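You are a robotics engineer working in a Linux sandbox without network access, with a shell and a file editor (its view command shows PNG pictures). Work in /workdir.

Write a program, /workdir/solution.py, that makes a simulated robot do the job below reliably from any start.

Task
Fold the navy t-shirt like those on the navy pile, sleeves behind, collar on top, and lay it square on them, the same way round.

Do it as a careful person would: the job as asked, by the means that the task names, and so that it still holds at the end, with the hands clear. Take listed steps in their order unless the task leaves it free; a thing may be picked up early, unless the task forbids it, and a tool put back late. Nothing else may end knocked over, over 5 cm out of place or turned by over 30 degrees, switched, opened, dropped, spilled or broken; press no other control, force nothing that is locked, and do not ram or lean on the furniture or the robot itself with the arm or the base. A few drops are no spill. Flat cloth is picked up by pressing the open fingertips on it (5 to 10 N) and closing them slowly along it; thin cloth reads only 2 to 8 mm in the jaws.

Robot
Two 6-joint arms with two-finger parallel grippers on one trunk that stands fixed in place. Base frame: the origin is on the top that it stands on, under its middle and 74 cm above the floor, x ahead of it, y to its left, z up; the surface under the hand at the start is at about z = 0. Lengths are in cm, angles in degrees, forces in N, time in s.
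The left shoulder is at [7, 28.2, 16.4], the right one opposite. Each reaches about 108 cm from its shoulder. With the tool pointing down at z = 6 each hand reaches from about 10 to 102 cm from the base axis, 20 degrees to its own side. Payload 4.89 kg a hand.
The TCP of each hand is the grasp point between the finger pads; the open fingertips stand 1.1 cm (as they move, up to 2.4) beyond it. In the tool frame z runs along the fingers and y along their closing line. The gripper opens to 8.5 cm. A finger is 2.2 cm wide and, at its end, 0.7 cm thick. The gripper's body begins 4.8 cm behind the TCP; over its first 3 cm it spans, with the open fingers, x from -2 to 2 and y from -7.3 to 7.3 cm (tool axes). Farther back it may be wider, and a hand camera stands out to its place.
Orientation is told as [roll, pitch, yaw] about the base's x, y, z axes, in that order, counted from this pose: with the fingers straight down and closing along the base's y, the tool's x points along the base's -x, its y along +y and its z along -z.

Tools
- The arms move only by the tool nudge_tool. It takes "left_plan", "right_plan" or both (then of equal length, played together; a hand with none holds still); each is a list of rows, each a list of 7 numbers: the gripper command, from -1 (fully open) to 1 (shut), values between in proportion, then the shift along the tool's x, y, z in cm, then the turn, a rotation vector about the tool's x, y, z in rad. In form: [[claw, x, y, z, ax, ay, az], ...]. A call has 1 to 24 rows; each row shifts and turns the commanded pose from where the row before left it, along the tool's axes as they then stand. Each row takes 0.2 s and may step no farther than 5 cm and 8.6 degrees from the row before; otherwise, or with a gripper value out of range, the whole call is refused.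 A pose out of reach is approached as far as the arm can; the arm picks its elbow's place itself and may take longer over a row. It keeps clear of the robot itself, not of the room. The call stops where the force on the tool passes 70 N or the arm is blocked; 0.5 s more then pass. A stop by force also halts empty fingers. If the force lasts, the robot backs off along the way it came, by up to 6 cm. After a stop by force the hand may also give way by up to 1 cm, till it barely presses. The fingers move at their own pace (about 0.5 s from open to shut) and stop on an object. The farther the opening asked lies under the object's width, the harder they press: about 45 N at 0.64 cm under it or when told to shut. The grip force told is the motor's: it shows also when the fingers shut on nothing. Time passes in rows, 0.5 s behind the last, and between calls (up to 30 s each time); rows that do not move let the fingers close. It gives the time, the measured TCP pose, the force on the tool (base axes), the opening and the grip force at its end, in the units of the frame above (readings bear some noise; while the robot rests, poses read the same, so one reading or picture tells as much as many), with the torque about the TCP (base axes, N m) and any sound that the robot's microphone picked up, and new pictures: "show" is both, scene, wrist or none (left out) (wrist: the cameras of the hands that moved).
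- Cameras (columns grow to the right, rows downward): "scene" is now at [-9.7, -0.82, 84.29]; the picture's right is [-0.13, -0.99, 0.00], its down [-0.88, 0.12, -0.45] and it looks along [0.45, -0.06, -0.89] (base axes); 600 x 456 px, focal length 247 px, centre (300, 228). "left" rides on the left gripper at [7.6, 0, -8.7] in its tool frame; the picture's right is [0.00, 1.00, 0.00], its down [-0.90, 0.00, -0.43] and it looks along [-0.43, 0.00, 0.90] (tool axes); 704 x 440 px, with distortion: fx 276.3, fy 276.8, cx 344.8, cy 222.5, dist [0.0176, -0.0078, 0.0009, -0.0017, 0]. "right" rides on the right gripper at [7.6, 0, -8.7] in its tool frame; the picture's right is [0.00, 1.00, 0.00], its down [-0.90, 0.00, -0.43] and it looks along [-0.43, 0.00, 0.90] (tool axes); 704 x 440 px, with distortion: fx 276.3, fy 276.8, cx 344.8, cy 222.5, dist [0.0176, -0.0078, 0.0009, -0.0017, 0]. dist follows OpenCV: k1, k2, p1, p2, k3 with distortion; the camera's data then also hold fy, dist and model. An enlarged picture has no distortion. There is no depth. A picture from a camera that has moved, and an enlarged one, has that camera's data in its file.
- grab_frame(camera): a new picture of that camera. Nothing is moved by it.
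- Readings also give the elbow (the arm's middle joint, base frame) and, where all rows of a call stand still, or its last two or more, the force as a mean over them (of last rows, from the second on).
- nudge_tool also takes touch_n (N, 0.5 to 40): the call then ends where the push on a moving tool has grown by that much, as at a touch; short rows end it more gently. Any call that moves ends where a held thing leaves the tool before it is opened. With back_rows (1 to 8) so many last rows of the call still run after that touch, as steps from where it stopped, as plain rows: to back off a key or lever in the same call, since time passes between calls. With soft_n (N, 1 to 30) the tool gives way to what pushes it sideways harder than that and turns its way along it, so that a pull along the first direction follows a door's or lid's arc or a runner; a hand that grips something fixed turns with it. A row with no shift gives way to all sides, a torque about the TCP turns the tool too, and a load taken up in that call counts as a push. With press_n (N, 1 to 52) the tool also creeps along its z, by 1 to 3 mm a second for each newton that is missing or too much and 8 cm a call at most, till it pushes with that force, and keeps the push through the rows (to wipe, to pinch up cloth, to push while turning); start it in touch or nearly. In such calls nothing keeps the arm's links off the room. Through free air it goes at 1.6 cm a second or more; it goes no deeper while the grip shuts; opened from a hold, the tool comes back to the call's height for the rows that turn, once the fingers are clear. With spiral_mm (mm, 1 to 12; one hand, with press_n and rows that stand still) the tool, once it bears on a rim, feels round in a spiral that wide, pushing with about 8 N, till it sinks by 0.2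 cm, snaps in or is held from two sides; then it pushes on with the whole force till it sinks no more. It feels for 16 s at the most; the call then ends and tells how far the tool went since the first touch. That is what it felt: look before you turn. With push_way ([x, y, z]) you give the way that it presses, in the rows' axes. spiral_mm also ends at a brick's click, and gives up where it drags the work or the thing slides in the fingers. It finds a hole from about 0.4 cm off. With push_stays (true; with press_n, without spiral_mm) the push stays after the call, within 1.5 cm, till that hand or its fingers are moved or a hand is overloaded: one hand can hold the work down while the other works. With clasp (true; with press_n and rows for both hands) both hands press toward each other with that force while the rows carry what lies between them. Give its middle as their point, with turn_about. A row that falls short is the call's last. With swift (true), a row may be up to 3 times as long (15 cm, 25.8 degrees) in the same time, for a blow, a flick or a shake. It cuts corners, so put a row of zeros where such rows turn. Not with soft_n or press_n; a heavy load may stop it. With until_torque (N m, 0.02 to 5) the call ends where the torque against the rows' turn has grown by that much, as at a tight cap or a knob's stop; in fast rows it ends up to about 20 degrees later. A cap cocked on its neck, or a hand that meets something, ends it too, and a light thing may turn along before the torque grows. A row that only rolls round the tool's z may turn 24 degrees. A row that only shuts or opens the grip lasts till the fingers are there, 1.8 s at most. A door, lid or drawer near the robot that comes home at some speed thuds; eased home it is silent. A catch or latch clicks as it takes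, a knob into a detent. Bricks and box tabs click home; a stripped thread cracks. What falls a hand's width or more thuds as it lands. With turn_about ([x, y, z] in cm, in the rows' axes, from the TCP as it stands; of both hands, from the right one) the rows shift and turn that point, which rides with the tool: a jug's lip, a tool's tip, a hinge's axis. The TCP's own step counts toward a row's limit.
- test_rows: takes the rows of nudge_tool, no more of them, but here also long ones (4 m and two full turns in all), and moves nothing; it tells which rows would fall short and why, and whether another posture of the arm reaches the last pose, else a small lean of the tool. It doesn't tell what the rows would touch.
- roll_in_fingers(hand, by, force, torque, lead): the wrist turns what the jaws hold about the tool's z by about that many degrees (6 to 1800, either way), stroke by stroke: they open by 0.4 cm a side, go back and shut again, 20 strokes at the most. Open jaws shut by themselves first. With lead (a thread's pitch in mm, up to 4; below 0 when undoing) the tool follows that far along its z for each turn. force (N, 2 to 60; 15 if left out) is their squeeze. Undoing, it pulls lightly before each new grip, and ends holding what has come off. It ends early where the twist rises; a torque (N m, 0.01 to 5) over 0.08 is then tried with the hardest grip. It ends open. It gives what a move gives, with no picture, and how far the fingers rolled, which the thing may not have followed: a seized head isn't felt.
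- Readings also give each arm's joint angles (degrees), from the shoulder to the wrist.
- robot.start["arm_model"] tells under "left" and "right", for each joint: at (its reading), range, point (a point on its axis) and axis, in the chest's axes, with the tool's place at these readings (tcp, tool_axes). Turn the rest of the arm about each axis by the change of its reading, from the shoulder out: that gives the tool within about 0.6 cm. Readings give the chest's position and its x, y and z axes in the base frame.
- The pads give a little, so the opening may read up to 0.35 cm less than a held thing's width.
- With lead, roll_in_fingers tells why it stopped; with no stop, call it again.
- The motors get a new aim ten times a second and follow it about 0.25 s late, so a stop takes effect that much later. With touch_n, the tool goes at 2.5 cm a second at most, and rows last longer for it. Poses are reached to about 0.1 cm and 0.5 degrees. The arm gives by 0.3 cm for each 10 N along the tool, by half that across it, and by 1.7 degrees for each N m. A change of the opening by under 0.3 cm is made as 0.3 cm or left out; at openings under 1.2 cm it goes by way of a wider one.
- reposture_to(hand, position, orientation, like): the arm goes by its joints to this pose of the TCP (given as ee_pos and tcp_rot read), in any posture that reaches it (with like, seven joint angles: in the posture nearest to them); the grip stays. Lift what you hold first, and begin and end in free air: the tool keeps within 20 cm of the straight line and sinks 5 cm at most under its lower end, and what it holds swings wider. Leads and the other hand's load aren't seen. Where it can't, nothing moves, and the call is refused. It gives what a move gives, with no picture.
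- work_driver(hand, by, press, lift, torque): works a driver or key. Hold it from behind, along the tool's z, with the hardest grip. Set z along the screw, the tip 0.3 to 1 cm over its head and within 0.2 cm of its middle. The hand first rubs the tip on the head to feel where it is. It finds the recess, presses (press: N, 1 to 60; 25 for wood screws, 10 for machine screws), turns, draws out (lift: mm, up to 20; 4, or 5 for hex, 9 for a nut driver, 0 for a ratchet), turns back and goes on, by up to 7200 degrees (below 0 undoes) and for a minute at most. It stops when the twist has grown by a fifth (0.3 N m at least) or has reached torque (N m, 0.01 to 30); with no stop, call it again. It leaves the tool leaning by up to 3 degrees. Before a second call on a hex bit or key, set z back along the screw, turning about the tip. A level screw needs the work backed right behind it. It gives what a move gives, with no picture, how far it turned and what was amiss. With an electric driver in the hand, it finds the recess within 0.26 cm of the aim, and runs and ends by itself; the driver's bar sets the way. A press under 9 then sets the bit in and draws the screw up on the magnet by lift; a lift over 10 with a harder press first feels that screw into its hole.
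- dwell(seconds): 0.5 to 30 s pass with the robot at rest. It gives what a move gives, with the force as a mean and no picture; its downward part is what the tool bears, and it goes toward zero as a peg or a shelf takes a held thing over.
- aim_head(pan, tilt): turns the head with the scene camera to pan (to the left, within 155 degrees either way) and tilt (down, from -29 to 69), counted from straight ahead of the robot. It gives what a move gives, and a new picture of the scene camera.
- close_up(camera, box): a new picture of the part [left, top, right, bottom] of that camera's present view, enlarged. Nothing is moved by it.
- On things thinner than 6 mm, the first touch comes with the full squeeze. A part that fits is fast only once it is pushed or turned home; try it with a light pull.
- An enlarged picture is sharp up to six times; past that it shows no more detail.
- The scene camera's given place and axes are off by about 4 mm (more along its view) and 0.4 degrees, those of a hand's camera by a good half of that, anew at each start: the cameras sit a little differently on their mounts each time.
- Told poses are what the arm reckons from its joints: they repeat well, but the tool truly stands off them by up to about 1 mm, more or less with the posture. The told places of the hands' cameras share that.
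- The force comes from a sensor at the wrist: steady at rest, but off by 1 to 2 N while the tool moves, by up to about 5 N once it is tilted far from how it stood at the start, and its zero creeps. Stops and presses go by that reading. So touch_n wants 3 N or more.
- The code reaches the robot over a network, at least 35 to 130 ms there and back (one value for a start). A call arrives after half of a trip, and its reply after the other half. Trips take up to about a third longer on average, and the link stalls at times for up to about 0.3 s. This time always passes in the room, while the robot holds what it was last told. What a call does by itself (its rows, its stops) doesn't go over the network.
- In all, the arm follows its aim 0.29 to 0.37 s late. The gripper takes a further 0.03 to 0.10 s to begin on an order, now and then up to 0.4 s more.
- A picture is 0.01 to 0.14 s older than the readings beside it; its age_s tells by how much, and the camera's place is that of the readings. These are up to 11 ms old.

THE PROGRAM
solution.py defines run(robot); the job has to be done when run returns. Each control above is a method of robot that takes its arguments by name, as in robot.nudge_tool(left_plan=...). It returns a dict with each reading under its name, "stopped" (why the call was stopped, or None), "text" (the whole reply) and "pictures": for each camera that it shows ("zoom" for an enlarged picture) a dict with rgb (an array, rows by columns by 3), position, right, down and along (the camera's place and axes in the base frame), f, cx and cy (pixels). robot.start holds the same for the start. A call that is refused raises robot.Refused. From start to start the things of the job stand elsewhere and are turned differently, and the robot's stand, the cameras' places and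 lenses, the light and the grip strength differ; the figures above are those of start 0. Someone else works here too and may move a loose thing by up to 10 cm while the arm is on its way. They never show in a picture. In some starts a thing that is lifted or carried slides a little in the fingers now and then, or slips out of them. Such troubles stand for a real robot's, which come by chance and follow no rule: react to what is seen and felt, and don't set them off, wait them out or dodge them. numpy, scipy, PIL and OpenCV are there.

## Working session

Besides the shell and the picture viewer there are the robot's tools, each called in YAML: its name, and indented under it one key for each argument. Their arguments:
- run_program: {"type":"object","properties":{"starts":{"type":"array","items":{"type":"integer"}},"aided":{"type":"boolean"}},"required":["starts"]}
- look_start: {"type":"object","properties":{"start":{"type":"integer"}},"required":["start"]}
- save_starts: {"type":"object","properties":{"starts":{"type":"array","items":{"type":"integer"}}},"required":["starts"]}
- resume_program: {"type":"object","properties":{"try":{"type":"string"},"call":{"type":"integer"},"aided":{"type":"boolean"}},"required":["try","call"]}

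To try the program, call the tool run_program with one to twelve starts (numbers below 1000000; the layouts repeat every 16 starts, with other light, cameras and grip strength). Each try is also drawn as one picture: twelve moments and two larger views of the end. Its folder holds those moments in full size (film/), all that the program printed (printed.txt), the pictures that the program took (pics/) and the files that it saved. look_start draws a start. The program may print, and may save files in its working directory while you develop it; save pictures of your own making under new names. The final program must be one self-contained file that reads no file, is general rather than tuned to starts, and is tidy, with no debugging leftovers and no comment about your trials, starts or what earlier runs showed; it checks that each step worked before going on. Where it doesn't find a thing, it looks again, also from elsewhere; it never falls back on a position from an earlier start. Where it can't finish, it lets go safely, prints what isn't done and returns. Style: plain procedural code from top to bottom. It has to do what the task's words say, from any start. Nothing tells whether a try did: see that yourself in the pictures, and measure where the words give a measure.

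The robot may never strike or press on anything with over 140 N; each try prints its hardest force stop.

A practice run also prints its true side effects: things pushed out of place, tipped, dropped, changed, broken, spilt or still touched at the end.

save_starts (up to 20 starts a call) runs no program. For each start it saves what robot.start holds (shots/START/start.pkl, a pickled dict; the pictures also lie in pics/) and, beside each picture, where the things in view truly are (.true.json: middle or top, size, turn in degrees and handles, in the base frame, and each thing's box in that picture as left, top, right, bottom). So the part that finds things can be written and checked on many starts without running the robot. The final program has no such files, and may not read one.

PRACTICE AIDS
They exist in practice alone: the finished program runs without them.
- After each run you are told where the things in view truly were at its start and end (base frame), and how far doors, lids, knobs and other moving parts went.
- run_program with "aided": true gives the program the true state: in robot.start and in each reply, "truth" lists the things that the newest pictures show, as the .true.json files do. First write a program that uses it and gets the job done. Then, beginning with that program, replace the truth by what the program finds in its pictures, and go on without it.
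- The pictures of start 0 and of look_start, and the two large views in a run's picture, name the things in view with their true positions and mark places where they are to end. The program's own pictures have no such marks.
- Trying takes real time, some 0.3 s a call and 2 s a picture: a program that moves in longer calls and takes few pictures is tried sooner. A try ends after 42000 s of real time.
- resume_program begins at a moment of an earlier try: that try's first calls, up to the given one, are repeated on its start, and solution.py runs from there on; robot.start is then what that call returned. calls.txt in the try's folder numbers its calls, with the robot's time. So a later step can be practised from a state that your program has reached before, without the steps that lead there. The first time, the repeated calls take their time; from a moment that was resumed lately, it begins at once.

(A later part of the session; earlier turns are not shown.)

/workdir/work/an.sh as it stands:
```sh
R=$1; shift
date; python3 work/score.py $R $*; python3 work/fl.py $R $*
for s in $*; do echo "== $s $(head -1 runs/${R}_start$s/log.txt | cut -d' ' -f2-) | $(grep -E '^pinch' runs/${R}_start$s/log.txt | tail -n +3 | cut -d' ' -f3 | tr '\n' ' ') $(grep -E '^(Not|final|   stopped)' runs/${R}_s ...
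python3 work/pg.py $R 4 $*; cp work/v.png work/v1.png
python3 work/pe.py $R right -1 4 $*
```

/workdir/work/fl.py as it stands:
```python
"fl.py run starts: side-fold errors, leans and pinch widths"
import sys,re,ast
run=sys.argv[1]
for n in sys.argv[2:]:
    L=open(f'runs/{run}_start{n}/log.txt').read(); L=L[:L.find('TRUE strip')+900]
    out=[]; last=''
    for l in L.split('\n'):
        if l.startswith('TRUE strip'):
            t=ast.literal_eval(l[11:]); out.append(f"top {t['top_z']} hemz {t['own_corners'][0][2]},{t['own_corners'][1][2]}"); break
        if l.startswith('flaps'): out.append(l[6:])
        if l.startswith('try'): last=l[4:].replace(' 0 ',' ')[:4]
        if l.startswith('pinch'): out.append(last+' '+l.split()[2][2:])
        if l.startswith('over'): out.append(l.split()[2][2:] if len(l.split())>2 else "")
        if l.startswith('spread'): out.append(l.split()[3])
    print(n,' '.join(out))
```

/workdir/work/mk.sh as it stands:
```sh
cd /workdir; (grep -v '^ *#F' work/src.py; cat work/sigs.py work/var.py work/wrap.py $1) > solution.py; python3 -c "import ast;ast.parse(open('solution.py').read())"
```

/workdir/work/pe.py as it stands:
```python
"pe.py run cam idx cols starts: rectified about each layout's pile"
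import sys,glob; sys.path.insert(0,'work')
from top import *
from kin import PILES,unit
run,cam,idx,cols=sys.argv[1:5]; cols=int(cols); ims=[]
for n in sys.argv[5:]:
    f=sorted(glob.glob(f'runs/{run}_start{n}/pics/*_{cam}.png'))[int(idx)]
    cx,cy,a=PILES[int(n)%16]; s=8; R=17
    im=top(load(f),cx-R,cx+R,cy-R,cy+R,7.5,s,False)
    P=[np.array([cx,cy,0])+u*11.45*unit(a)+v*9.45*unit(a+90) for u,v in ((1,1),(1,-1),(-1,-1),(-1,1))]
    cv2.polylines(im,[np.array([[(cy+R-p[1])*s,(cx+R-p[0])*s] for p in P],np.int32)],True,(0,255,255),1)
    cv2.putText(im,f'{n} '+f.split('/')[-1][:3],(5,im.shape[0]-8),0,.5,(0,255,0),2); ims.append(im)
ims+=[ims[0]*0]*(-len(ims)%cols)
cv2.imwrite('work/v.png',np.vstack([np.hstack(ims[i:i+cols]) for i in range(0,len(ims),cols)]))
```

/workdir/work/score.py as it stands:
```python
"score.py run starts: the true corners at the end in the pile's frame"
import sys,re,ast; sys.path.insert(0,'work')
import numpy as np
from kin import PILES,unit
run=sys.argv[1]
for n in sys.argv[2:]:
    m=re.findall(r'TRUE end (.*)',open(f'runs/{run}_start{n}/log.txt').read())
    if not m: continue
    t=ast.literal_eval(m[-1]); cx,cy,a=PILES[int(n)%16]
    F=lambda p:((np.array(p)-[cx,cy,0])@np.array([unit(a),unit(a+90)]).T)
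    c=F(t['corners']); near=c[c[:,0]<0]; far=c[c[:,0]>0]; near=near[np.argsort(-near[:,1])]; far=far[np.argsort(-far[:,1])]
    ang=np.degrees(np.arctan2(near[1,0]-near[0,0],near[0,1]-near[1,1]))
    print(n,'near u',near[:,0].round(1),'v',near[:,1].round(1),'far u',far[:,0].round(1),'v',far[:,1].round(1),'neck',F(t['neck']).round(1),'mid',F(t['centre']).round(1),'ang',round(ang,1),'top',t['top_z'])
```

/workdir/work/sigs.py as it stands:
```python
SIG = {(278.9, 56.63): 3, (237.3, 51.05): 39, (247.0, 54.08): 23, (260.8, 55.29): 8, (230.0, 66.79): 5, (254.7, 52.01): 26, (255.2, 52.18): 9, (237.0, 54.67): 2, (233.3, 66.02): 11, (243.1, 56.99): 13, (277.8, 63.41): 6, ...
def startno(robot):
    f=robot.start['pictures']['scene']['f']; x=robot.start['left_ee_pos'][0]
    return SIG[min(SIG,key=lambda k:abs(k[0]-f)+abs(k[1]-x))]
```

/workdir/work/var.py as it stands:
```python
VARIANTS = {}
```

run_program:
  starts: [84,85,83,78,72,74,77,79,76,80,81,73]
  aided: true

```text
start 84: the program ran to its end; ended at 135 s after 77 calls; force stops 0; side effects: none; picture: runs/051_start84/film.png
truly, at the start (base frame, cm): navy t-shirt middle [38.1, 7.0, 0.2], its own corners (two of the hem, then the upper outer ends) [[15.0, -9.7, 0.2], [15.0, 23.6, 0.2], [49.6, 32.2, 0.3], [49.6, -18.2, 0.3]], the middle of its top edge [58.4, 7.0, 0.2], 100% lying open; folded red t-shirt middle [36.5, 45.8, 3.1], turned -89.0 degrees; folded red t-shirt middle [36.9, 45.1, 1.0], turned -91.0 degrees; mailing bags pack middle [62.5, 50.0, 1.8], turned -90.0 degrees; tissue paper pack middle [62.5, -36.0, 1.8], turned -90.0 degrees; folded navy t-shirt middle [26.6, -32.5, 5.2], turned -71.0 degrees; folded navy t-shirt middle [26.5, -32.7, 3.1], turned -70.0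 degrees; folded navy t-shirt middle [27.3, -32.8, 1.0], turned -72.0 degrees
truly, at the end (base frame, cm): navy t-shirt middle [25.1, -32.7, 7.9], its own corners (two of the hem, then the upper outer ends) [[31.2, -27.9, 7.1], [32.9, -31.5, 7.1], [24.0, -28.3, 9.3], [28.8, -34.3, 7.0]], the middle of its top edge [30.1, -31.4, 8.4], 24% lying open; folded navy t-shirt middle [26.6, -32.5, 5.2], turned -71.0 degrees; folded navy t-shirt middle [26.5, -32.7, 3.1], turned -70.0 degrees; folded navy t-shirt middle [27.3, -32.8, 1.0], turned -72.0 degrees; tissue paper pack middle [62.5, -36.0, 1.8], turned -90.0 degrees; microfibre lens cloth middle [28.1, -76.2, 16.1], its own corners [[18.3, -67.8, 16.2], [19.6, -85.5, 16.1], [37.3, -84.3, 16.2], [36.0, -66.7, 16.1]], 100% lying open; lens cleaner bottle middle [61.8, -72.0, 21.4], turned -70.0 degrees

start 85: the program ran to its end; ended at 124 s after 67 calls; force stops 0; side effects: none; picture: runs/051_start85/film.png
truly, at the start (base frame, cm): navy t-shirt middle [38.1, -8.0, 0.2], its own corners (two of the hem, then the upper outer ends) [[15.0, -24.7, 0.2], [15.0, 8.6, 0.2], [49.6, 17.2, 0.3], [49.6, -33.2, 0.3]], the middle of its top edge [58.4, -8.0, 0.2], 100% lying open; tissue paper pack middle [62.5, -51.0, 1.8], turned -90.0 degrees; mailing bags pack middle [62.5, 35.0, 1.8], turned -90.0 degrees; folded red t-shirt middle [36.5, 30.8, 3.1], turned -89.0 degrees; folded red t-shirt middle [36.9, 30.1, 1.0], turned -91.0 degrees; folded navy t-shirt middle [29.7, -48.2, 5.2], turned -105.0 degrees; folded navy t-shirt middle [29.4, -48.6, 3.1], turned -103.0 degrees
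truly, at the end (base frame, cm): navy t-shirt middle [29.2, -48.7, 7.5], its own corners (two of the hem, then the upper outer ends) [[38.8, -48.8, 7.4], [36.9, -52.1, 7.5], [30.1, -44.9, 8.1], [31.5, -53.8, 7.2]], the middle of its top edge [39.3, -50.9, 7.2], 26% lying open; folded navy t-shirt middle [29.7, -48.2, 5.2], turned -105.0 degrees; folded navy t-shirt middle [29.4, -48.6, 3.1], turned -103.0 degrees; folded navy t-shirt middle [29.9, -49.1, 1.0], turned -106.0 degrees; tissue paper pack middle [62.5, -51.0, 1.8], turned -90.0 degrees; microfibre lens cloth middle [28.1, -91.2, 16.1], its own corners [[18.3, -82.8, 16.2], [19.6, -100.5, 16.1], [37.3, -99.3, 16.2], [36.0, -81.7, 16.1]], 100% lying open

start 83: the program ran to its end; ended at 132 s after 63 calls; force stops 0; side effects: none; picture: runs/051_start83/film.png
truly, at the start (base frame, cm): navy t-shirt middle [38.1, 12.0, 0.2], its own corners (two of the hem, then the upper outer ends) [[15.0, -4.7, 0.2], [15.0, 28.6, 0.2], [49.6, 37.2, 0.3], [49.6, -13.2, 0.3]], the middle of its top edge [58.4, 12.0, 0.2], 100% lying open; folded red t-shirt middle [36.5, 50.8, 3.1], turned -89.0 degrees; mailing bags pack middle [62.5, 55.0, 1.8], turned -90.0 degrees; folded red t-shirt middle [36.9, 50.1, 1.0], turned -91.0 degrees; tissue paper pack middle [62.5, -31.0, 1.8], turned -90.0 degrees; folded navy t-shirt middle [26.6, -24.3, 5.2], turned -78.0 degrees; folded navy t-shirt middle [26.6, -23.9, 3.1], turned -77.0 degrees; folded navy t-shirt middle [27.3, -24.2, 1.0], turned -80.0 degrees
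truly, at the end (base frame, cm): navy t-shirt middle [26.2, -24.0, 7.3], its own corners (two of the hem, then the upper outer ends) [[35.1, -18.8, 7.2], [36.7, -25.6, 7.2], [26.4, -19.1, 7.7], [30.4, -27.3, 7.1]], the middle of its top edge [36.6, -22.6, 7.0], 28% lying open; folded navy t-shirt middle [26.6, -24.3, 5.2], turned -78.0 degrees; folded navy t-shirt middle [26.6, -23.9, 3.1], turned -77.0 degrees; folded navy t-shirt middle [27.3, -24.2, 1.0], turned -80.0 degrees; tissue paper pack middle [62.5, -31.0, 1.8], turned -90.0 degrees; microfibre lens cloth middle [28.1, -71.2, 16.1], its own corners [[18.3, -62.8, 16.2], [19.6, -80.5, 16.1], [37.3, -79.3, 16.2], [36.0, -61.7, 16.1]], 100% lying open

start 78: the program ran to its end; ended at 123 s after 63 calls; force stops 0; side effects: none; picture: runs/051_start78/film.png
truly, at the start (base frame, cm): navy t-shirt middle [38.1, 12.0, 0.2], its own corners (two of the hem, then the upper outer ends) [[15.0, -4.7, 0.2], [15.0, 28.6, 0.2], [49.6, 37.2, 0.3], [49.6, -13.2, 0.3]], the middle of its top edge [58.4, 12.0, 0.2], 100% lying open; mailing bags pack middle [62.5, 55.0, 1.8], turned -90.0 degrees; folded red t-shirt middle [36.5, 50.8, 3.1], turned -89.0 degrees; folded red t-shirt middle [36.9, 50.1, 1.0], turned -91.0 degrees; tissue paper pack middle [62.5, -31.0, 1.8], turned -90.0 degrees; folded navy t-shirt middle [24.2, -20.6, 5.2], turned -109.0 degrees
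truly, at the end (base frame, cm): navy t-shirt middle [23.6, -20.8, 7.3], its own corners (two of the hem, then the upper outer ends) [[34.1, -21.2, 7.1], [31.8, -27.5, 7.2], [25.2, -16.5, 7.8], [23.9, -25.8, 7.2]], the middle of its top edge [34.0, -24.0, 6.7], 28% lying open; folded navy t-shirt middle [24.2, -20.6, 5.2], turned -109.0 degrees; folded navy t-shirt middle [23.9, -20.7, 3.1], turned -108.0 degrees; folded navy t-shirt middle [24.3, -21.2, 1.0], turned -110.0 degrees; tissue paper pack middle [62.5, -31.0, 1.8], turned -90.0 degrees

start 72: the program ran to its end; ended at 123 s after 65 calls; force stops 0; side effects: none; picture: runs/051_start72/film.png
truly, at the start (base frame, cm): navy t-shirt middle [38.1, 12.0, 0.2], its own corners (two of the hem, then the upper outer ends) [[15.0, -4.7, 0.2], [15.0, 28.6, 0.2], [49.6, 37.2, 0.3], [49.6, -13.2, 0.3]], the middle of its top edge [58.4, 12.0, 0.2], 100% lying open; mailing bags pack middle [62.5, 55.0, 1.8], turned -90.0 degrees; folded red t-shirt middle [36.5, 50.8, 3.1], turned -89.0 degrees; tissue paper pack middle [62.5, -31.0, 1.8], turned -90.0 degrees; folded red t-shirt middle [36.9, 50.1, 1.0], turned -91.0 degrees; folded navy t-shirt middle [23.5, -22.7, 5.2], turned -104.0 degrees; folded navy t-shirt middle [23.3, -23.3, 3.1], turned -103.0 degrees
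truly, at the end (base frame, cm): navy t-shirt middle [22.6, -23.4, 7.5], its own corners (two of the hem, then the upper outer ends) [[33.6, -21.0, 7.2], [29.8, -28.8, 7.1], [23.1, -19.7, 8.5], [23.1, -27.1, 6.7]], the middle of its top edge [33.2, -25.8, 6.6], 28% lying open; folded navy t-shirt middle [23.5, -22.8, 5.2], turned -104.0 degrees; folded navy t-shirt middle [23.3, -23.3, 3.1], turned -103.0 degrees; folded navy t-shirt middle [23.7, -23.8, 1.0], turned -105.0 degrees; tissue paper pack middle [62.5, -31.0, 1.8], turned -90.0 degrees

start 74: the program ran to its end; ended at 137 s after 63 calls; force stops 0; side effects: none; picture: runs/051_start74/film.png
truly, at the start (base frame, cm): navy t-shirt middle [38.1, 2.0, 0.2], its own corners (two of the hem, then the upper outer ends) [[15.0, -14.7, 0.2], [15.0, 18.6, 0.2], [49.6, 27.2, 0.3], [49.6, -23.2, 0.3]], the middle of its top edge [58.4, 2.0, 0.2], 100% lying open; mailing bags pack middle [62.5, 45.0, 1.8], turned -90.0 degrees; folded red t-shirt middle [36.5, 40.8, 3.1], turned -89.0 degrees; folded red t-shirt middle [36.9, 40.1, 1.0], turned -91.0 degrees; tissue paper pack middle [62.5, -41.0, 1.8], turned -90.0 degrees; folded navy t-shirt middle [29.9, -35.4, 5.2], turned -69.0 degrees; folded navy t-shirt middle [29.8, -35.7, 3.1], turned -68.0 degrees; folded navy t-shirt middle [30.6, -35.8, 1.0], turned -70.0 degrees
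truly, at the end (base frame, cm): navy t-shirt middle [29.9, -35.6, 7.6], its own corners (two of the hem, then the upper outer ends) [[37.2, -28.0, 7.2], [39.3, -36.0, 7.4], [34.3, -32.5, 7.2], [35.1, -33.4, 6.8]], the middle of its top edge [39.5, -33.2, 6.9], 28% lying open; folded navy t-shirt middle [29.9, -35.4, 5.2], turned -69.0 degrees; folded navy t-shirt middle [29.8, -35.7, 3.1], turned -68.0 degrees; folded navy t-shirt middle [30.6, -35.8, 1.0], turned -70.0 degrees

start 77: the simulator could not run this start; take another

start 79: the program ran to its end; ended at 128 s after 64 calls; force stops 0; side effects: none; picture: runs/051_start79/film.png
truly, at the start (base frame, cm): navy t-shirt middle [38.1, 12.0, 0.2], its own corners (two of the hem, then the upper outer ends) [[15.0, -4.7, 0.2], [15.0, 28.6, 0.2], [49.6, 37.2, 0.3], [49.6, -13.2, 0.3]], the middle of its top edge [58.4, 12.0, 0.2], 100% lying open; mailing bags pack middle [62.5, 55.0, 1.8], turned -90.0 degrees; folded red t-shirt middle [36.5, 50.8, 3.1], turned -89.0 degrees; folded red t-shirt middle [36.9, 50.1, 1.0], turned -91.0 degrees; tissue paper pack middle [62.5, -31.0, 1.8], turned -90.0 degrees; folded navy t-shirt middle [27.4, -25.9, 5.2], turned -89.0 degrees; folded navy t-shirt middle [27.5, -25.7, 3.1], turned -88.0 degrees
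truly, at the end (base frame, cm): navy t-shirt middle [26.3, -25.4, 7.5], its own corners (two of the hem, then the upper outer ends) [[35.5, -21.8, 7.2], [36.1, -28.1, 7.5], [27.8, -20.9, 8.0], [29.8, -29.8, 7.3]], the middle of its top edge [36.5, -25.1, 8.0], 26% lying open; folded navy t-shirt middle [27.4, -25.9, 5.2], turned -89.0 degrees; folded navy t-shirt middle [27.5, -25.7, 3.1], turned -87.0 degrees; folded navy t-shirt middle [28.0, -26.5, 1.0], turned -90.0 degrees; tissue paper pack middle [62.5, -31.0, 1.8], turned -90.0 degrees

start 76: the program ran to its end; ended at 142 s after 66 calls; force stops 0; side effects: none; picture: runs/051_start76/film.png
truly, at the start (base frame, cm): navy t-shirt middle [33.1, 7.0, 0.2], its own corners (two of the hem, then the upper outer ends) [[10.0, -9.7, 0.2], [10.0, 23.6, 0.2], [44.6, 32.2, 0.3], [44.6, -18.2, 0.3]], the middle of its top edge [53.4, 7.0, 0.2], 100% lying open; mailing bags pack middle [57.5, 50.0, 1.8], turned -90.0 degrees; tissue paper pack middle [57.5, -36.0, 1.8], turned -90.0 degrees; folded red t-shirt middle [31.5, 45.8, 3.1], turned -89.0 degrees; folded red t-shirt middle [31.9, 45.1, 1.0], turned -91.0 degrees; folded navy t-shirt middle [31.4, -33.4, 5.2], turned -91.0 degrees; folded navy t-shirt middle [31.4, -33.4, 3.1], turned -90.0 degrees
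truly, at the end (base frame, cm): navy t-shirt middle [31.0, -33.6, 7.3], its own corners (two of the hem, then the upper outer ends) [[41.2, -31.1, 7.3], [41.0, -37.9, 7.3], [33.1, -29.2, 7.7], [33.7, -39.8, 7.2]], the middle of its top edge [40.9, -32.2, 7.4], 26% lying open; folded navy t-shirt middle [31.4, -33.4, 5.2], turned -91.0 degrees; folded navy t-shirt middle [31.4, -33.4, 3.1], turned -90.0 degrees; folded navy t-shirt middle [31.8, -34.1, 1.0], turned -92.0 degrees; tissue paper pack middle [57.5, -36.0, 1.8], turned -90.0 degrees

start 80: the program ran to its end; ended at 131 s after 59 calls; force stops 0; side effects: none; picture: runs/051_start80/film.png
truly, at the start (base frame, cm): navy t-shirt middle [38.1, 2.0, 0.2], its own corners (two of the hem, then the upper outer ends) [[15.0, -14.7, 0.2], [15.0, 18.6, 0.2], [49.6, 27.2, 0.3], [49.6, -23.2, 0.3]], the middle of its top edge [58.4, 2.0, 0.2], 100% lying open; mailing bags pack middle [62.5, 45.0, 1.8], turned -90.0 degrees; tissue paper pack middle [62.5, -41.0, 1.8], turned -90.0 degrees; folded red t-shirt middle [36.5, 40.8, 3.1], turned -89.0 degrees; folded red t-shirt middle [36.9, 40.1, 1.0], turned -91.0 degrees; folded navy t-shirt middle [32.2, -34.9, 5.2], turned -105.0 degrees; folded navy t-shirt middle [32.0, -35.4, 3.1], turned -103.0 degrees; folded navy t-shirt middle [32.4, -35.9, 1.0], turned -106.0 degrees
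truly, at the end (base frame, cm): navy t-shirt middle [30.8, -34.1, 7.5], its own corners (two of the hem, then the upper outer ends) [[40.4, -32.1, 7.1], [38.4, -39.1, 7.3], [32.2, -30.9, 7.8], [34.3, -37.7, 6.8]], the middle of its top edge [41.4, -37.3, 6.4], 28% lying open; folded navy t-shirt middle [32.3, -34.9, 5.2], turned -105.0 degrees; folded navy t-shirt middle [32.0, -35.4, 3.1], turned -103.0 degrees; folded navy t-shirt middle [32.4, -35.9, 1.0], turned -106.0 degrees; tissue paper pack middle [62.5, -41.0, 1.8], turned -90.0 degrees

start 81: the program ran to its end; ended at 133 s after 63 calls; force stops 0; side effects: none; picture: runs/051_start81/film.png
truly, at the start (base frame, cm): navy t-shirt middle [38.1, 12.0, 0.2], its own corners (two of the hem, then the upper outer ends) [[15.0, -4.7, 0.2], [15.0, 28.6, 0.2], [49.6, 37.2, 0.3], [49.6, -13.2, 0.3]], the middle of its top edge [58.4, 12.0, 0.2], 100% lying open; mailing bags pack middle [62.5, 55.0, 1.8], turned -90.0 degrees; folded red t-shirt middle [36.5, 50.8, 3.1], turned -89.0 degrees; folded red t-shirt middle [36.9, 50.1, 1.0], turned -91.0 degrees; tissue paper pack middle [62.5, -31.0, 1.8], turned -90.0 degrees; folded navy t-shirt middle [36.5, -28.4, 5.2], turned -96.0 degrees; folded navy t-shirt middle [36.3, -28.8, 3.1], turned -95.0 degrees
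truly, at the end (base frame, cm): navy t-shirt middle [35.7, -27.7, 7.4], its own corners (two of the hem, then the upper outer ends) [[45.9, -26.0, 7.2], [44.7, -31.7, 7.2], [37.9, -22.9, 7.8], [37.7, -33.0, 7.2]], the middle of its top edge [46.2, -29.7, 6.9], 26% lying open; folded navy t-shirt middle [36.5, -28.4, 5.2], turned -96.0 degrees; folded navy t-shirt middle [36.3, -28.8, 3.1], turned -95.0 degrees; folded navy t-shirt middle [36.8, -29.6, 1.0], turned -98.0 degrees; tissue paper pack middle [62.5, -31.0, 1.8], turned -90.0 degrees; lens cleaner bottle middle [61.8, -67.0, 21.4], turned -70.0 degrees

start 73: the program ran to its end; ended at 134 s after 73 calls; force stops 0; side effects: none; picture: runs/051_start73/film.png
truly, at the start (base frame, cm): navy t-shirt middle [38.1, 12.0, 0.2], its own corners (two of the hem, then the upper outer ends) [[15.0, -4.7, 0.2], [15.0, 28.6, 0.2], [49.6, 37.2, 0.3], [49.6, -13.2, 0.3]], the middle of its top edge [58.4, 12.0, 0.2], 100% lying open; mailing bags pack middle [62.5, 55.0, 1.8], turned -90.0 degrees; folded red t-shirt middle [36.5, 50.8, 3.1], turned -89.0 degrees; folded red t-shirt middle [36.9, 50.1, 1.0], turned -91.0 degrees; folded navy t-shirt middle [27.7, -25.3, 5.2], turned -100.0 degrees; folded navy t-shirt middle [27.5, -25.9, 3.1], turned -99.0 degrees; folded navy t-shirt middle [28.0, -26.5, 1.0], turned -102.0 degrees; tissue paper pack middle [62.5, -31.0, 1.8], turned -90.0 degrees
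truly, at the end (base frame, cm): navy t-shirt middle [26.7, -25.7, 7.4], its own corners (two of the hem, then the upper outer ends) [[37.1, -24.2, 7.8], [35.4, -30.8, 7.1], [27.9, -21.8, 7.9], [29.5, -30.5, 7.2]], the middle of its top edge [37.3, -27.2, 6.6], 27% lying open; folded navy t-shirt middle [27.7, -25.3, 5.2], turned -100.0 degrees; folded navy t-shirt middle [27.5, -25.9, 3.1], turned -99.0 degrees; folded navy t-shirt middle [28.0, -26.5, 1.0], turned -102.0 degrees; tissue paper pack middle [62.5, -31.0, 1.8], turned -90.0 degrees; microfibre lens cloth middle [28.1, -71.2, 16.1], its own corners [[18.3, -62.8, 16.2], [19.6, -80.5, 16.1], [37.3, -79.3, 16.2], [36.0, -61.7, 16.1]], 100% lying open
```

```bash
cd /workdir; S="84 85 83 78 72 74 77 79 76 80 81 73"; sh work/an.sh 051 $S | grep -v '^[0-9]* \['; python3 work/sq.py 051 | tail -1; for s in $S; do echo "$s: $(grep -E '^(drawn|collar|end pose)' runs/051_start$s/log.txt | cut -c1-40| sed 's/room //; s/t=.*//; s/slice(None, None, None)//' | tr '\n' ';')"; done
```

```text
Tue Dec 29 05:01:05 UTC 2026
74 near u [ -9.2 -10.3] v [ 9.5 -9.3] far u [9.1 9.5] v [10.1 -9.3] neck [ 9.8 -1.4] mid [-0.1 -0.2] ang -3.4 top 11.4
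79 near u [-10.4 -10.2] v [ 9.9 -8.7] far u [8.7 8.9] v [ 9.8 -8.8] neck [9.1 0.6] mid [-1.1  0.5] ang 0.8 top 9.8
76 near u [ -9.5 -10.4] v [ 9.3 -8.5] far u [10.2  9.8] v [ 9.3 -9.7] neck [9.5 1.4] mid [-0.4 -0.2] ang -2.9 top 9.5
80 near u [-10.9 -10.4] v [10.2 -9.5] far u [8.  9.4] v [10.3 -8.4] neck [9.5 0.1] mid [-1.6  0.4] ang 1.5 top 9.9
81 near u [-9.8 -9.8] v [10.3 -8.3] far u [9.7 8.4] v [ 9.3 -9.1] neck [ 9.8 -0.3] mid [-0.9  0.6] ang 0.1 top 9.6
== 84 {} | w=0.32,0.32 w=0.48,0.84 w=0.8,0.8     stopped: stopped in row 1 (left hand): the force on the tool changed by as much as was asked; the commanded Not done: the controller broke the call off; the robot may have moved 
== 85 {} | w=0.36,0.45 w=0.87,0.84  Not done: the controller broke the call off; the robot may have moved 
== 83 {} | w=0.32,0.32 w=0.79,0.76  Not done: the controller broke the call off; the robot may have moved 
== 78 {} | w=0.32,0.32 w=0.83,0.9  Not done: the controller broke the call off; the robot may have moved 
== 72 {} | w=0.35,0.33 w=0.88,0.8  Not done: the controller broke the call off; the robot may have moved 
== 74 {} | w=0.32,0.38 w=0.88,0.84  final 2.5 0.9 Not done: the t-shirt does not lie square on the pile 
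== 77 {} | w=0.35,0.32 w=0.91,0.88  
== 79 {} | w=0.31,0.36 w=0.83,0.81  final 0.9 0.9 
== 76 {} | w=0.28,0.28 w=0.81,0.81  final 0.6 1.0 
== 80 {} | w=0.36,0.4 w=0.89,0.82  final 1.2 0.1 
== 81 {} | w=0.36,0.32 w=0.8,0.76  final 1.2 0.9 
== 73 {} | w=0.23,0.36 w=0.32,0.36 w=0.88,0.88  Not done: the controller broke the call off; the robot may have moved 
051 mean [-0.6 -0.7 -1.1 -0.7  3.   1.5  1.5  3.   3.6  3.4] sd [0.4 0.5 0.4 0.4 0.4 0.2 0.2 0.7 3.  0.2]
84: end pose 6 ;end pose 6 ;end pose 0 slice(None, 2, None);
85: end pose 15 ;end pose 15 ;
83: end pose 0 ;end pose 0 ;
78: end pose 0 ;end pose 0 ;
72: end pose 6 ;end pose 6 ;
74: end pose 6 ;end pose 0 ;collar 0.04;
77: end pose 0 ;end pose 0 ;
79: end pose 0 ;end pose 0 ;collar 0.07;
76: end pose 0 ;end pose 0 ;collar 0.03;
80: end pose 0 ;end pose 0 ;collar 0.07;
81: end pose 0 ;end pose 0 ;collar 0.05;
73: end pose 0 ;end pose 0 ;
```

View /workdir/work/v.png

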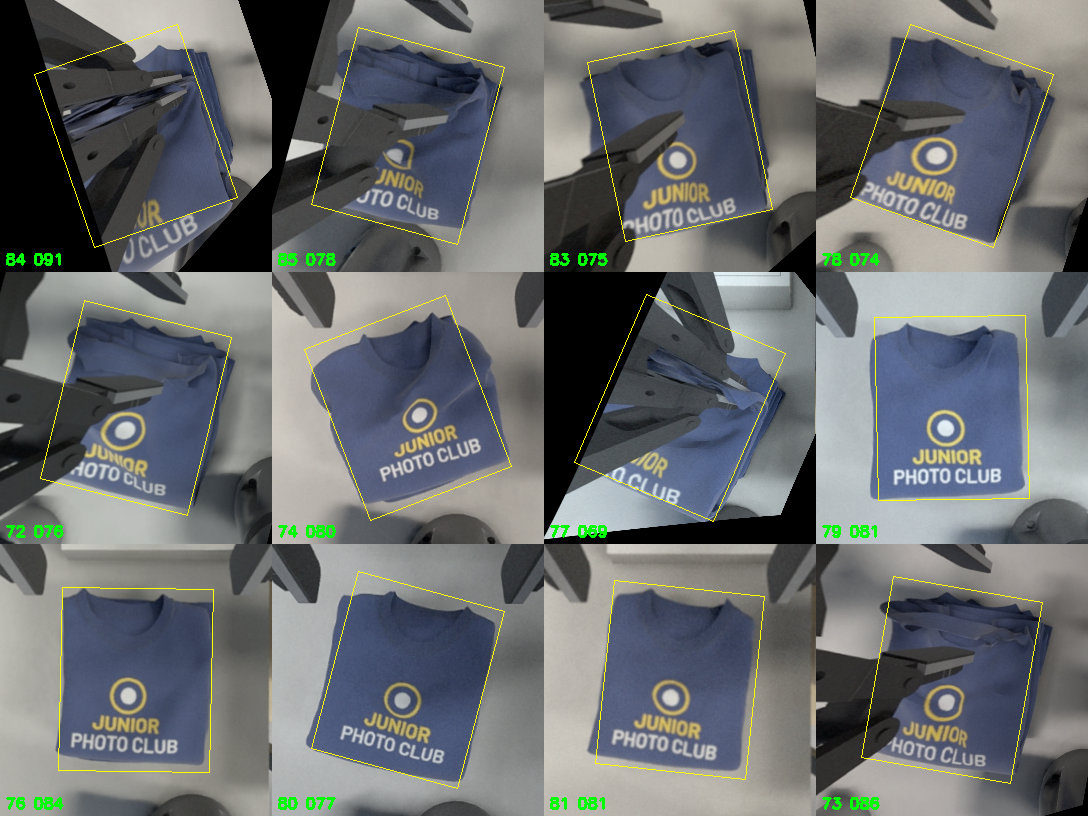

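```bash
cd /workdir; df -h /workdir /tmp | cat; du -sh runs; free -g | cat; for s in 84 85 83 78 72 73 77; do echo "== $s"; tail -4 runs/051_start$s/log.txt | cut -c1-170; tail -7 runs/051_start$s/calls.txt | tr '\n' ';'; echo; ls -l --time-style=full-iso runs/051_start$s/log.txt runs/051_start$s/pics | tail -2 | cut -c20-; cat runs/051_start$s/printed.txt | tail -3; done
```

```text
Filesystem      Size  Used Avail Use% Mounted on
/dev/vda        252G  6.2G   75G   8% /
/dev/vda        252G  6.2G   75G   8% /
4.6G	runs
               total        used        free      shared  buff/cache   available
Mem:               3           0           3           0           0           3
Swap:              0           0           0
== 84
touch t=124.8 w=0.71,0.8 z=10.42,10.38 
TRUE laid {'centre': [25.0, -33.0, 7.9], 'corners': [[27.9, -21.9, 7.3], [15.1, -27.5, 7.3], [21.3, -44.3, 9.0], [34.2, -39.4, 7.7]], 'own_corners': [[30.4, -28.6, 7.7], 
   stopped: stopped in row 1 (left hand): the force on the tool changed by as much as was asked; the commanded pose now lies on the row's line, as far along as the tool g
Not done: the controller broke the call off; the robot may have moved
70 123.1 s nudge_tool;71 124.8 s nudge_tool;72 124.9 s grab_frame;73 125.0 s grab_frame;74 132.0 s nudge_tool;75 133.3 s nudge_tool;76 134.7 s nudge_tool;
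agent    276 1970-01-01 00:00:00.000000000 +0000 091_right.json
agent 382513 1970-01-01 00:00:00.000000000 +0000 091_right.png
== 85
touch t=112.3 w=0.81,0.81 z=10.27,10.4 
TRUE laid {'centre': [28.5, -48.7, 7.7], 'corners': [[22.5, -37.2, 7.1], [18.6, -55.6, 7.4], [32.7, -58.3, 7.4], [37.2, -40.9, 8.2]], 'own_corners': [[34.9, -47.6, 10.3],
TRUE freed {'centre': [28.9, -48.6, 7.6], 'corners': [[22.4, -37.3, 8.0], [18.6, -55.6, 7.3], [37.1, -57.6, 8.3], [40.8, -42.4, 8.0]], 'own_corners': [[38.6, -48.7, 7.9],
Not done: the controller broke the call off; the robot may have moved
60 112.3 s nudge_tool;61 112.3 s grab_frame;62 112.4 s grab_frame;63 115.5 s nudge_tool;64 116.7 s nudge_tool;65 122.5 s nudge_tool;66 124.3 s nudge_tool;
agent    273 1970-01-01 00:00:00.000000000 +0000 078_right.json
agent 420885 1970-01-01 00:00:00.000000000 +0000 078_right.png
== 83
touch t=118.3 w=0.79,0.72 z=10.5,10.4 
TRUE laid {'centre': [25.6, -24.2, 7.6], 'corners': [[30.5, -13.8, 10.6], [15.0, -16.3, 7.0], [18.8, -34.9, 7.5], [33.8, -32.5, 9.1]], 'own_corners': [[30.3, -19.8, 10.2]
TRUE freed {'centre': [26.0, -23.9, 7.4], 'corners': [[34.0, -12.5, 7.4], [14.9, -16.3, 6.7], [18.8, -34.9, 7.5], [38.7, -30.2, 6.4]], 'own_corners': [[35.0, -18.8, 7.2],
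Not done: the controller broke the call off; the robot may have moved
56 118.3 s nudge_tool;57 118.4 s grab_frame;58 118.5 s grab_frame;59 121.7 s nudge_tool;60 123.8 s nudge_tool;61 129.7 s nudge_tool;62 131.7 s nudge_tool;
agent    279 1970-01-01 00:00:00.000000000 +0000 075_right.json
agent 386303 1970-01-01 00:00:00.000000000 +0000 075_right.png
== 78
touch t=112.1 w=0.8,0.83 z=10.34,10.24 
TRUE laid {'centre': [22.8, -20.6, 7.6], 'corners': [[18.0, -8.6, 6.8], [11.2, -26.3, 7.0], [25.7, -31.5, 6.9], [32.5, -14.4, 9.2]], 'own_corners': [[30.1, -19.1, 10.8], 
TRUE freed {'centre': [23.4, -20.6, 7.4], 'corners': [[17.7, -8.8, 7.7], [11.6, -26.5, 6.9], [30.0, -32.2, 8.5], [36.1, -14.9, 7.0]], 'own_corners': [[34.0, -21.2, 7.2], 
Not done: the controller broke the call off; the robot may have moved
56 112.1 s nudge_tool;57 112.2 s grab_frame;58 112.2 s grab_frame;59 115.1 s nudge_tool;60 116.4 s nudge_tool;61 122.2 s nudge_tool;62 123.4 s nudge_tool;
agent    274 1970-01-01 00:00:00.000000000 +0000 074_right.json
agent 448356 1970-01-01 00:00:00.000000000 +0000 074_right.png
== 72
touch t=111.2 w=0.75,0.8 z=10.26,10.2 
TRUE laid {'centre': [21.9, -23.1, 7.6], 'corners': [[15.5, -11.6, 6.8], [11.0, -30.0, 7.2], [26.8, -33.2, 7.0], [31.8, -15.4, 9.9]], 'own_corners': [[29.5, -19.4, 10.2],
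TRUE freed {'centre': [22.3, -23.2, 7.6], 'corners': [[15.7, -11.7, 6.8], [11.2, -30.1, 7.0], [30.2, -34.2, 7.5], [35.1, -15.7, 6.8]], 'own_corners': [[33.5, -20.9, 7.3],
Not done: the controller broke the call off; the robot may have moved
58 111.2 s nudge_tool;59 111.3 s grab_frame;60 111.4 s grab_frame;61 114.5 s nudge_tool;62 115.8 s nudge_tool;63 121.7 s nudge_tool;64 123.2 s nudge_tool;
agent    275 1970-01-01 00:00:00.000000000 +0000 076_right.json
agent 332875 1970-01-01 00:00:00.000000000 +0000 076_right.png
== 73
touch t=122.2 w=0.85,0.85 z=10.07,9.98 
TRUE laid {'centre': [26.0, -25.6, 7.5], 'corners': [[19.2, -14.4, 7.8], [15.3, -32.7, 6.6], [30.8, -35.8, 7.2], [34.1, -17.0, 7.9]], 'own_corners': [[33.2, -23.5, 10.0],
TRUE freed {'centre': [26.6, -25.6, 7.5], 'corners': [[19.2, -14.6, 7.7], [15.8, -33.0, 6.5], [35.5, -36.0, 6.8], [38.2, -18.1, 6.7]], 'own_corners': [[36.9, -24.0, 8.1],
Not done: the controller broke the call off; the robot may have moved
66 122.2 s nudge_tool;67 122.3 s grab_frame;68 122.4 s grab_frame;69 125.6 s nudge_tool;70 126.9 s nudge_tool;71 132.9 s nudge_tool;72 134.5 s nudge_tool;
agent    275 1970-01-01 00:00:00.000000000 +0000 086_right.json
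agent 366965 1970-01-01 00:00:00.000000000 +0000 086_right.png
== 77
end pose 0 slice(None, None, None)
laid t=108.4 w=0.8,0.83 z=10.28,10.17 
touch t=110.1 w=0.8,0.83 z=10.29,10.12 
TRUE laid {'centre': [31.5, -40.8, 7.6], 'corners': [[26.8, -28.9, 7.5], [19.8, -45.4, 8.1], [34.3, -51.2, 7.3], [40.7, -34.5, 8.4]], 'own_corners': [[37.4, -38.3, 9.5], 

agent    275 1970-01-01 00:00:00.000000000 +0000 069_right.json
agent 460706 1970-01-01 00:00:00.000000000 +0000 069_right.pngtail: cannot open 'runs/051_start77/calls.txt' for reading: No such file or directory
```

```bash
cd /workdir; cut -c1-250 runs/051_start74/log.txt; ls runs/051_start74/pics | grep png | tr '\n' ' '; echo; grep -v TRUE runs/051_start84/log.txt | tail -22 | cut -c1-150
```

```text
15 {}
shape [ 29.4 -35.7   0. ] 21.8 22.1 18.4 [10.34 10.82] 0.913
height 5.4 print 35.1 [-4.4 -2.   0. ]
shirt [37.4  2.   0. ] 0.25 1574
flaps [ 7.  15.6]
gap 46.5
side 1 [15.1 18.5  0. ] [48.8 27.8  0. ] [ 7.  15.6]
try 0 0 left
wrong left 0.0
wrong right 0.0
pinch t=13.7 w=0.35,0.28 z=2.61,2.6 
over t=16.6 w=0.35,0.24 z=3.24,3.19 
room left 1349 4.7
room right 2141 7.9
TRUE loose {'centre': [38.0, -0.5, 0.4], 'corners': [[57.3, 11.8, 0.9], [14.8, 11.5, 0.3], [15.0, -14.1, 0.2], [49.7, -22.5, 0.2]], 'own_corners': [[15.0, -14.1, 0.2], [15.2, 5.8, 1.8], [49.0, -2.1, 1.3], [49.7, -22.5, 0.2]], 'neck': [58.2, 2.8, 0.2]
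spread t=26.1 w=5.49,5.77 z=2.6,2.53  [(6.1, -1.7, 0.22), (5.8, -0.8, 0.07)]
flaps [-0.6 -1.2]
flaps [ 6.8 15.4]
gap 12.0
side -1 [ 15.3 -13.9   0. ] [ 49.1 -22.7   0. ] [ 6.8 15.4]
try 0 0 right
wrong right 0.0
wrong left 0.0
pinch t=37.9 w=0.28,0.38 z=2.61,2.63 
over t=41.5 w=0.28,0.38 z=3.39,3.14 
room right 1604 4.7
room left 1892 8.0
TRUE loose {'centre': [37.9, 2.2, 0.6], 'corners': [[57.5, 11.2, 0.8], [14.8, 11.4, 0.2], [15.0, -7.0, 0.6], [57.4, -6.9, 0.7]], 'own_corners': [[15.1, -1.2, 1.9], [15.2, 5.3, 1.8], [48.9, -3.2, 1.0], [49.5, 6.2, 1.6]], 'neck': [58.1, 2.2, 0.2], 'top
spread t=50.6 w=5.53,5.77 z=2.75,2.56  [(4.8, -0.5, 0.11), (5.3, -1.1, 0.24)]
flaps [-0.  -0.8]
TRUE strip {'centre': [38.0, 2.2, 0.6], 'corners': [[57.5, 11.2, 0.8], [14.9, 11.4, 0.3], [15.1, -7.2, 0.6], [57.3, -7.0, 0.5]], 'own_corners': [[15.4, -1.2, 1.8], [15.3, 5.3, 1.8], [49.0, -3.2, 1.0], [49.8, 6.7, 1.1]], 'neck': [58.1, 2.1, 0.2], 'top
hem [59.6  1.9  0. ] 0.0 18.6 18.6 45.1
try 0 0 left
wrong left 0.0
wrong right 2.7
pinch t=62.3 w=0.32,0.38 z=2.8,2.8 
over t=66.8 w=0.32,0.35 z=3.77,3.92 
TRUE loose {'centre': [46.4, 2.0, 1.1], 'corners': [[57.3, 11.5, 0.7], [36.2, 11.1, 1.6], [37.8, -7.7, 0.2], [57.7, -6.8, 0.3]], 'own_corners': [[56.0, -1.8, 1.0], [55.1, 7.7, 0.9], [49.5, -3.1, 0.6], [49.8, 6.8, 0.9]], 'neck': [58.2, 2.4, 0.2], 'top
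spread t=76.2 w=5.49,5.77 z=2.92,2.97  [(5.9, -2.9, 0.03), (4.7, -0.9, 0.03)]
TRUE packet {'centre': [46.5, 2.0, 1.1], 'corners': [[57.3, 11.4, 0.4], [36.2, 11.1, 1.7], [37.8, -7.7, 0.2], [57.8, -6.8, 0.3]], 'own_corners': [[56.1, -1.8, 0.9], [55.2, 7.7, 0.9], [49.6, -3.1, 0.6], [49.9, 6.8, 0.9]], 'neck': [58.4, 2.4, 0.2], 'to
shape [48.   1.1  0. ] 2.0 23.7 20.5 [10.71 11.54] 0.904
spin t=87.7 w=8.75,8.5 z=1.57,26.1 
   stopped: stopped in row 3 (left hand): the held thing left the tool; the commanded pose is now the measured one
shape [48.5 -0.4  0. ] -180.0 23.5 20.1 [11.43 10.7 ] 0.907
TRUE spun {'centre': [49.6, 0.3, 1.1], 'corners': [[58.3, 9.7, 0.3], [38.6, 9.3, 0.3], [38.8, -8.9, 0.3], [59.8, -8.9, 1.5]], 'own_corners': [[40.2, 4.5, 0.7], [40.9, -5.2, 0.9], [46.6, 5.5, 0.7], [46.1, -4.4, 0.9]], 'neck': [37.9, 0.1, 0.2], 'top_z'
shape [ 29.5 -35.7   0. ] 22.3 22.1 18.3 [10.34 10.82] 0.918
scene pile [45.9  0.   0. ] 0.7 21.8 17.6
scene pile [ 29.1 -36.4   0. ] 22.6 22.3 19.2
shape [48.5 -0.4  0. ] -180.0 23.5 20.1 [11.43 10.7 ] 0.907
neck [ 5.  -5.6] 0.8 4.0
end pose 6 slice(None, None, None)
wrong left 0.0
wrong right 0.2
pinch t=102.7 w=0.88,0.84 z=2.91,2.78 
behind left [1.4, 0.0, 0.0, 0.0, 0.0, 0.0]
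behind right [0.0, 0.0, 0.0, 0.0, 0.0, 0.0]
hang t=107.2 w=0.84,0.8 z=28.32,28.26 
scene pile [ 29.1 -36.4   0. ] 21.4 22.3 19.4
end pose 0 slice(None, None, None)
laid t=115.8 w=0.84,0.8 z=10.27,10.06 
touch t=117.5 w=0.84,0.8 z=10.31,10.06 
TRUE laid {'centre': [28.3, -36.3, 7.5], 'corners': [[31.3, -24.8, 10.4], [16.4, -30.7, 8.4], [23.2, -48.4, 6.6], [37.9, -42.6, 6.7]], 'own_corners': [[32.6, -30.1, 10.5], [36.0, -39.4, 9.7], [27.3, -31.7, 8.3], [32.4, -38.9, 6.8]], 'neck': [32.8, -3
TRUE freed {'centre': [28.9, -35.9, 7.4], 'corners': [[35.2, -23.4, 7.0], [16.5, -30.7, 8.2], [23.6, -48.3, 6.5], [41.8, -39.8, 7.9]], 'own_corners': [[36.9, -28.2, 7.3], [38.8, -38.1, 7.6], [27.5, -31.5, 8.4], [32.7, -38.5, 7.2]], 'neck': [39.0, -32
spread t=127.2 w=5.32,5.32 z=9.05,9.22  [(4.5, -0.1, 0.1), (4.4, -1.1, 0.1)]
shape [ 30.1 -36.2   0. ] -68.8 22.0 20.8 [10.59  9.81] 0.875
height 8.2 print 28.0 [-4.1 -1.5  0. ]
TRUE end {'centre': [29.9, -35.6, 7.6], 'corners': [[34.8, -22.7, 6.4], [17.9, -29.8, 6.6], [23.6, -47.8, 7.3], [42.1, -40.7, 6.5]], 'own_corners': [[37.2, -28.0, 7.2], [39.3, -36.0, 7.4], [34.3, -32.5, 7.2], [35.1, -33.4, 6.8]], 'neck': [39.5, -33.2
collar 0.04
final 2.5 0.9
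Not done: the t-shirt does not lie square on the pile
000_left.png 000_right.png 000_scene.png 001_left.png 001_right.png 002_right.png 003_left.png 003_right.png 006_left.png 006_right.png 012_left.png 012_right.png 017_left.png 017_right.png 019_left.png 019_right.png 025_left.png 025_right.png 030_left.png 030_right.png 033_left.png 033_right.png 038_left.png 038_right.png 044_left.png 044_right.png 052_left.png 052_right.png 053_right.png 055_scene.png 058_left.png 058_right.png 062_left.png 062_right.png 065_scene.png 071_left.png 072_right.png 073_left.png 073_right.png 078_left.png 078_right.png 080_right.png 
scene pile [ 25.9 -31.7   0. ] 20.8 21.6 18.5
shape [45.9  5.2  0. ] 179.5 24.9 19.7 [11.88 11.23] 0.904
neck [ 5.9 -4.5] 3.0 4.5
end pose 6 slice(None, None, None)
wrong left 0.0
wrong right 0.0
pinch t=95.9 w=0.48,0.84 z=2.74,2.83 
shape [47.5  5.3  0. ] -180.0 24.6 19.8 [11.85 11.18] 0.907
neck [ 6.  -4.7] 0.8 4.0
end pose 6 slice(None, None, None)
wrong left 0.0
wrong right 0.5
pinch t=109.3 w=0.8,0.8 z=2.87,2.76 
behind left [1.7, 0.0, 0.0, 0.0, 0.0, 0.0]
behind right [0.0, 0.0, 0.0, 0.0, 0.0, 0.0]
hang t=113.8 w=0.8,0.8 z=29.17,29.22 
scene pile [ 25.7 -31.7   0. ] 20.6 22.0 18.3
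end pose 0 slice(None, 2, None)
laid t=123.1 w=0.71,0.8 z=10.69,10.65 
touch t=124.8 w=0.71,0.8 z=10.42,10.38 
   stopped: stopped in row 1 (left hand): the force on the tool changed by as much as was asked; the commanded pose now lies on the row's line, as far
Not done: the controller broke the call off; the robot may have moved
```

```bash
cd /workdir; python3 - <<'E'
from PIL import Image
fs=['073_left','073_right','078_right','080_right']
o=Image.new('RGB',(1408,880))
for i,f in enumerate(fs):
    o.paste(Image.open(f'runs/051_start74/pics/{f}.png').point(lambda v:min(255,int(255*(v/255)**0.7))),((i%2)*704,(i//2)*440))
o.save('work/v.png')
E
tail -9 runs/051_start74/calls.txt | tr '\n' ';'; for s in 79 76 80 81; do echo; tail -8 runs/051_start$s/calls.txt | tr '\n' ';'; done; ls -ld --time-style=full-iso runs/051_* | cut -c30-; ls /tmp/bash_jobs.* | wc -l
```

```text
55 117.6 s grab_frame;56 120.8 s nudge_tool;57 122.2 s nudge_tool;58 127.2 s nudge_tool;59 128.6 s nudge_tool;60 132.3 s nudge_tool;61 134.0 s nudge_tool;62 135.6 s nudge_tool;63 136.9 s nudge_tool;
57 113.3 s grab_frame;58 113.4 s grab_frame;59 116.2 s nudge_tool;60 117.7 s nudge_tool;61 121.9 s nudge_tool;62 123.2 s nudge_tool;63 126.5 s nudge_tool;64 128.0 s nudge_tool;
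59 126.7 s grab_frame;60 126.8 s grab_frame;61 129.9 s nudge_tool;62 131.3 s nudge_tool;63 135.7 s nudge_tool;64 137.0 s nudge_tool;65 140.2 s nudge_tool;66 141.8 s nudge_tool;
52 115.2 s grab_frame;53 115.4 s grab_frame;54 118.6 s nudge_tool;55 120.0 s nudge_tool;56 124.4 s nudge_tool;57 125.8 s nudge_tool;58 128.8 s nudge_tool;59 130.4 s nudge_tool;
56 118.0 s grab_frame;57 118.2 s grab_frame;58 121.5 s nudge_tool;59 122.8 s nudge_tool;60 127.2 s nudge_tool;61 128.5 s nudge_tool;62 131.7 s nudge_tool;63 133.3 s nudge_tool; 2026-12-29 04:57:52.171904994 +0000 runs/051_start72
 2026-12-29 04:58:02.307905422 +0000 runs/051_start73
 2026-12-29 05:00:57.219912799 +0000 runs/051_start74
 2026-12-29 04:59:56.507910239 +0000 runs/051_start76
 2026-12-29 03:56:01.807748497 +0000 runs/051_start77
 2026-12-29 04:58:24.915906375 +0000 runs/051_start78
 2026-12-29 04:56:50.083902376 +0000 runs/051_start79
 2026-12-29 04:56:24.175901283 +0000 runs/051_start80
 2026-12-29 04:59:18.379908630 +0000 runs/051_start81
 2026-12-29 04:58:36.627906869 +0000 runs/051_start83
 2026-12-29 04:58:44.167907187 +0000 runs/051_start84
 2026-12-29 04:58:13.231905883 +0000 runs/051_start85
1
```

View /workdir/work/v.png

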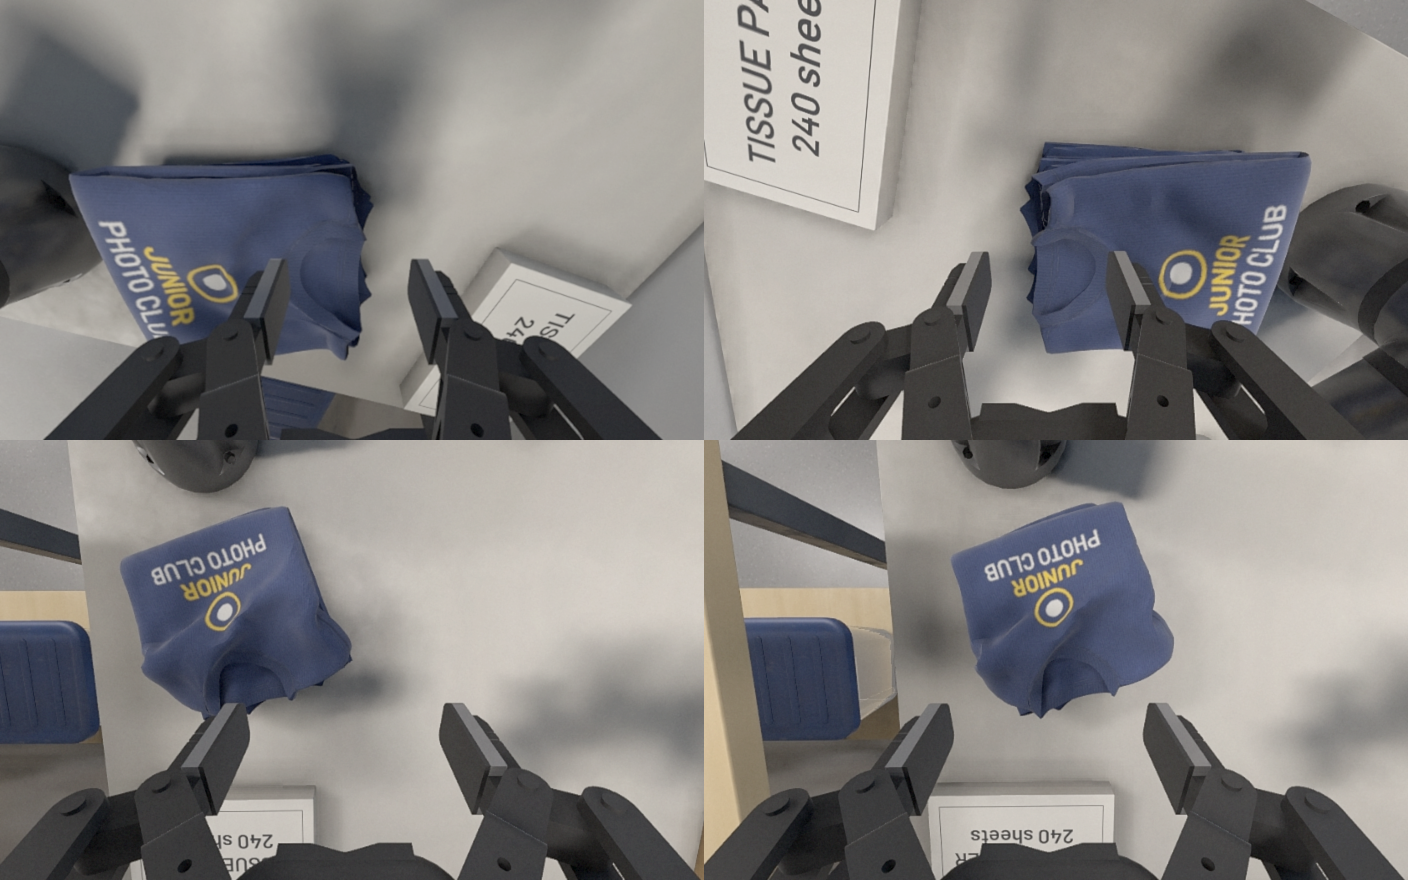

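```bash
cd /workdir; sed -i 's/^RES = .*/RES = dict(out=(0, 0, 0), apart=1.7)/' work/res4.py; sh work/mk.sh work/res4.py
```

```text
(no output)
```

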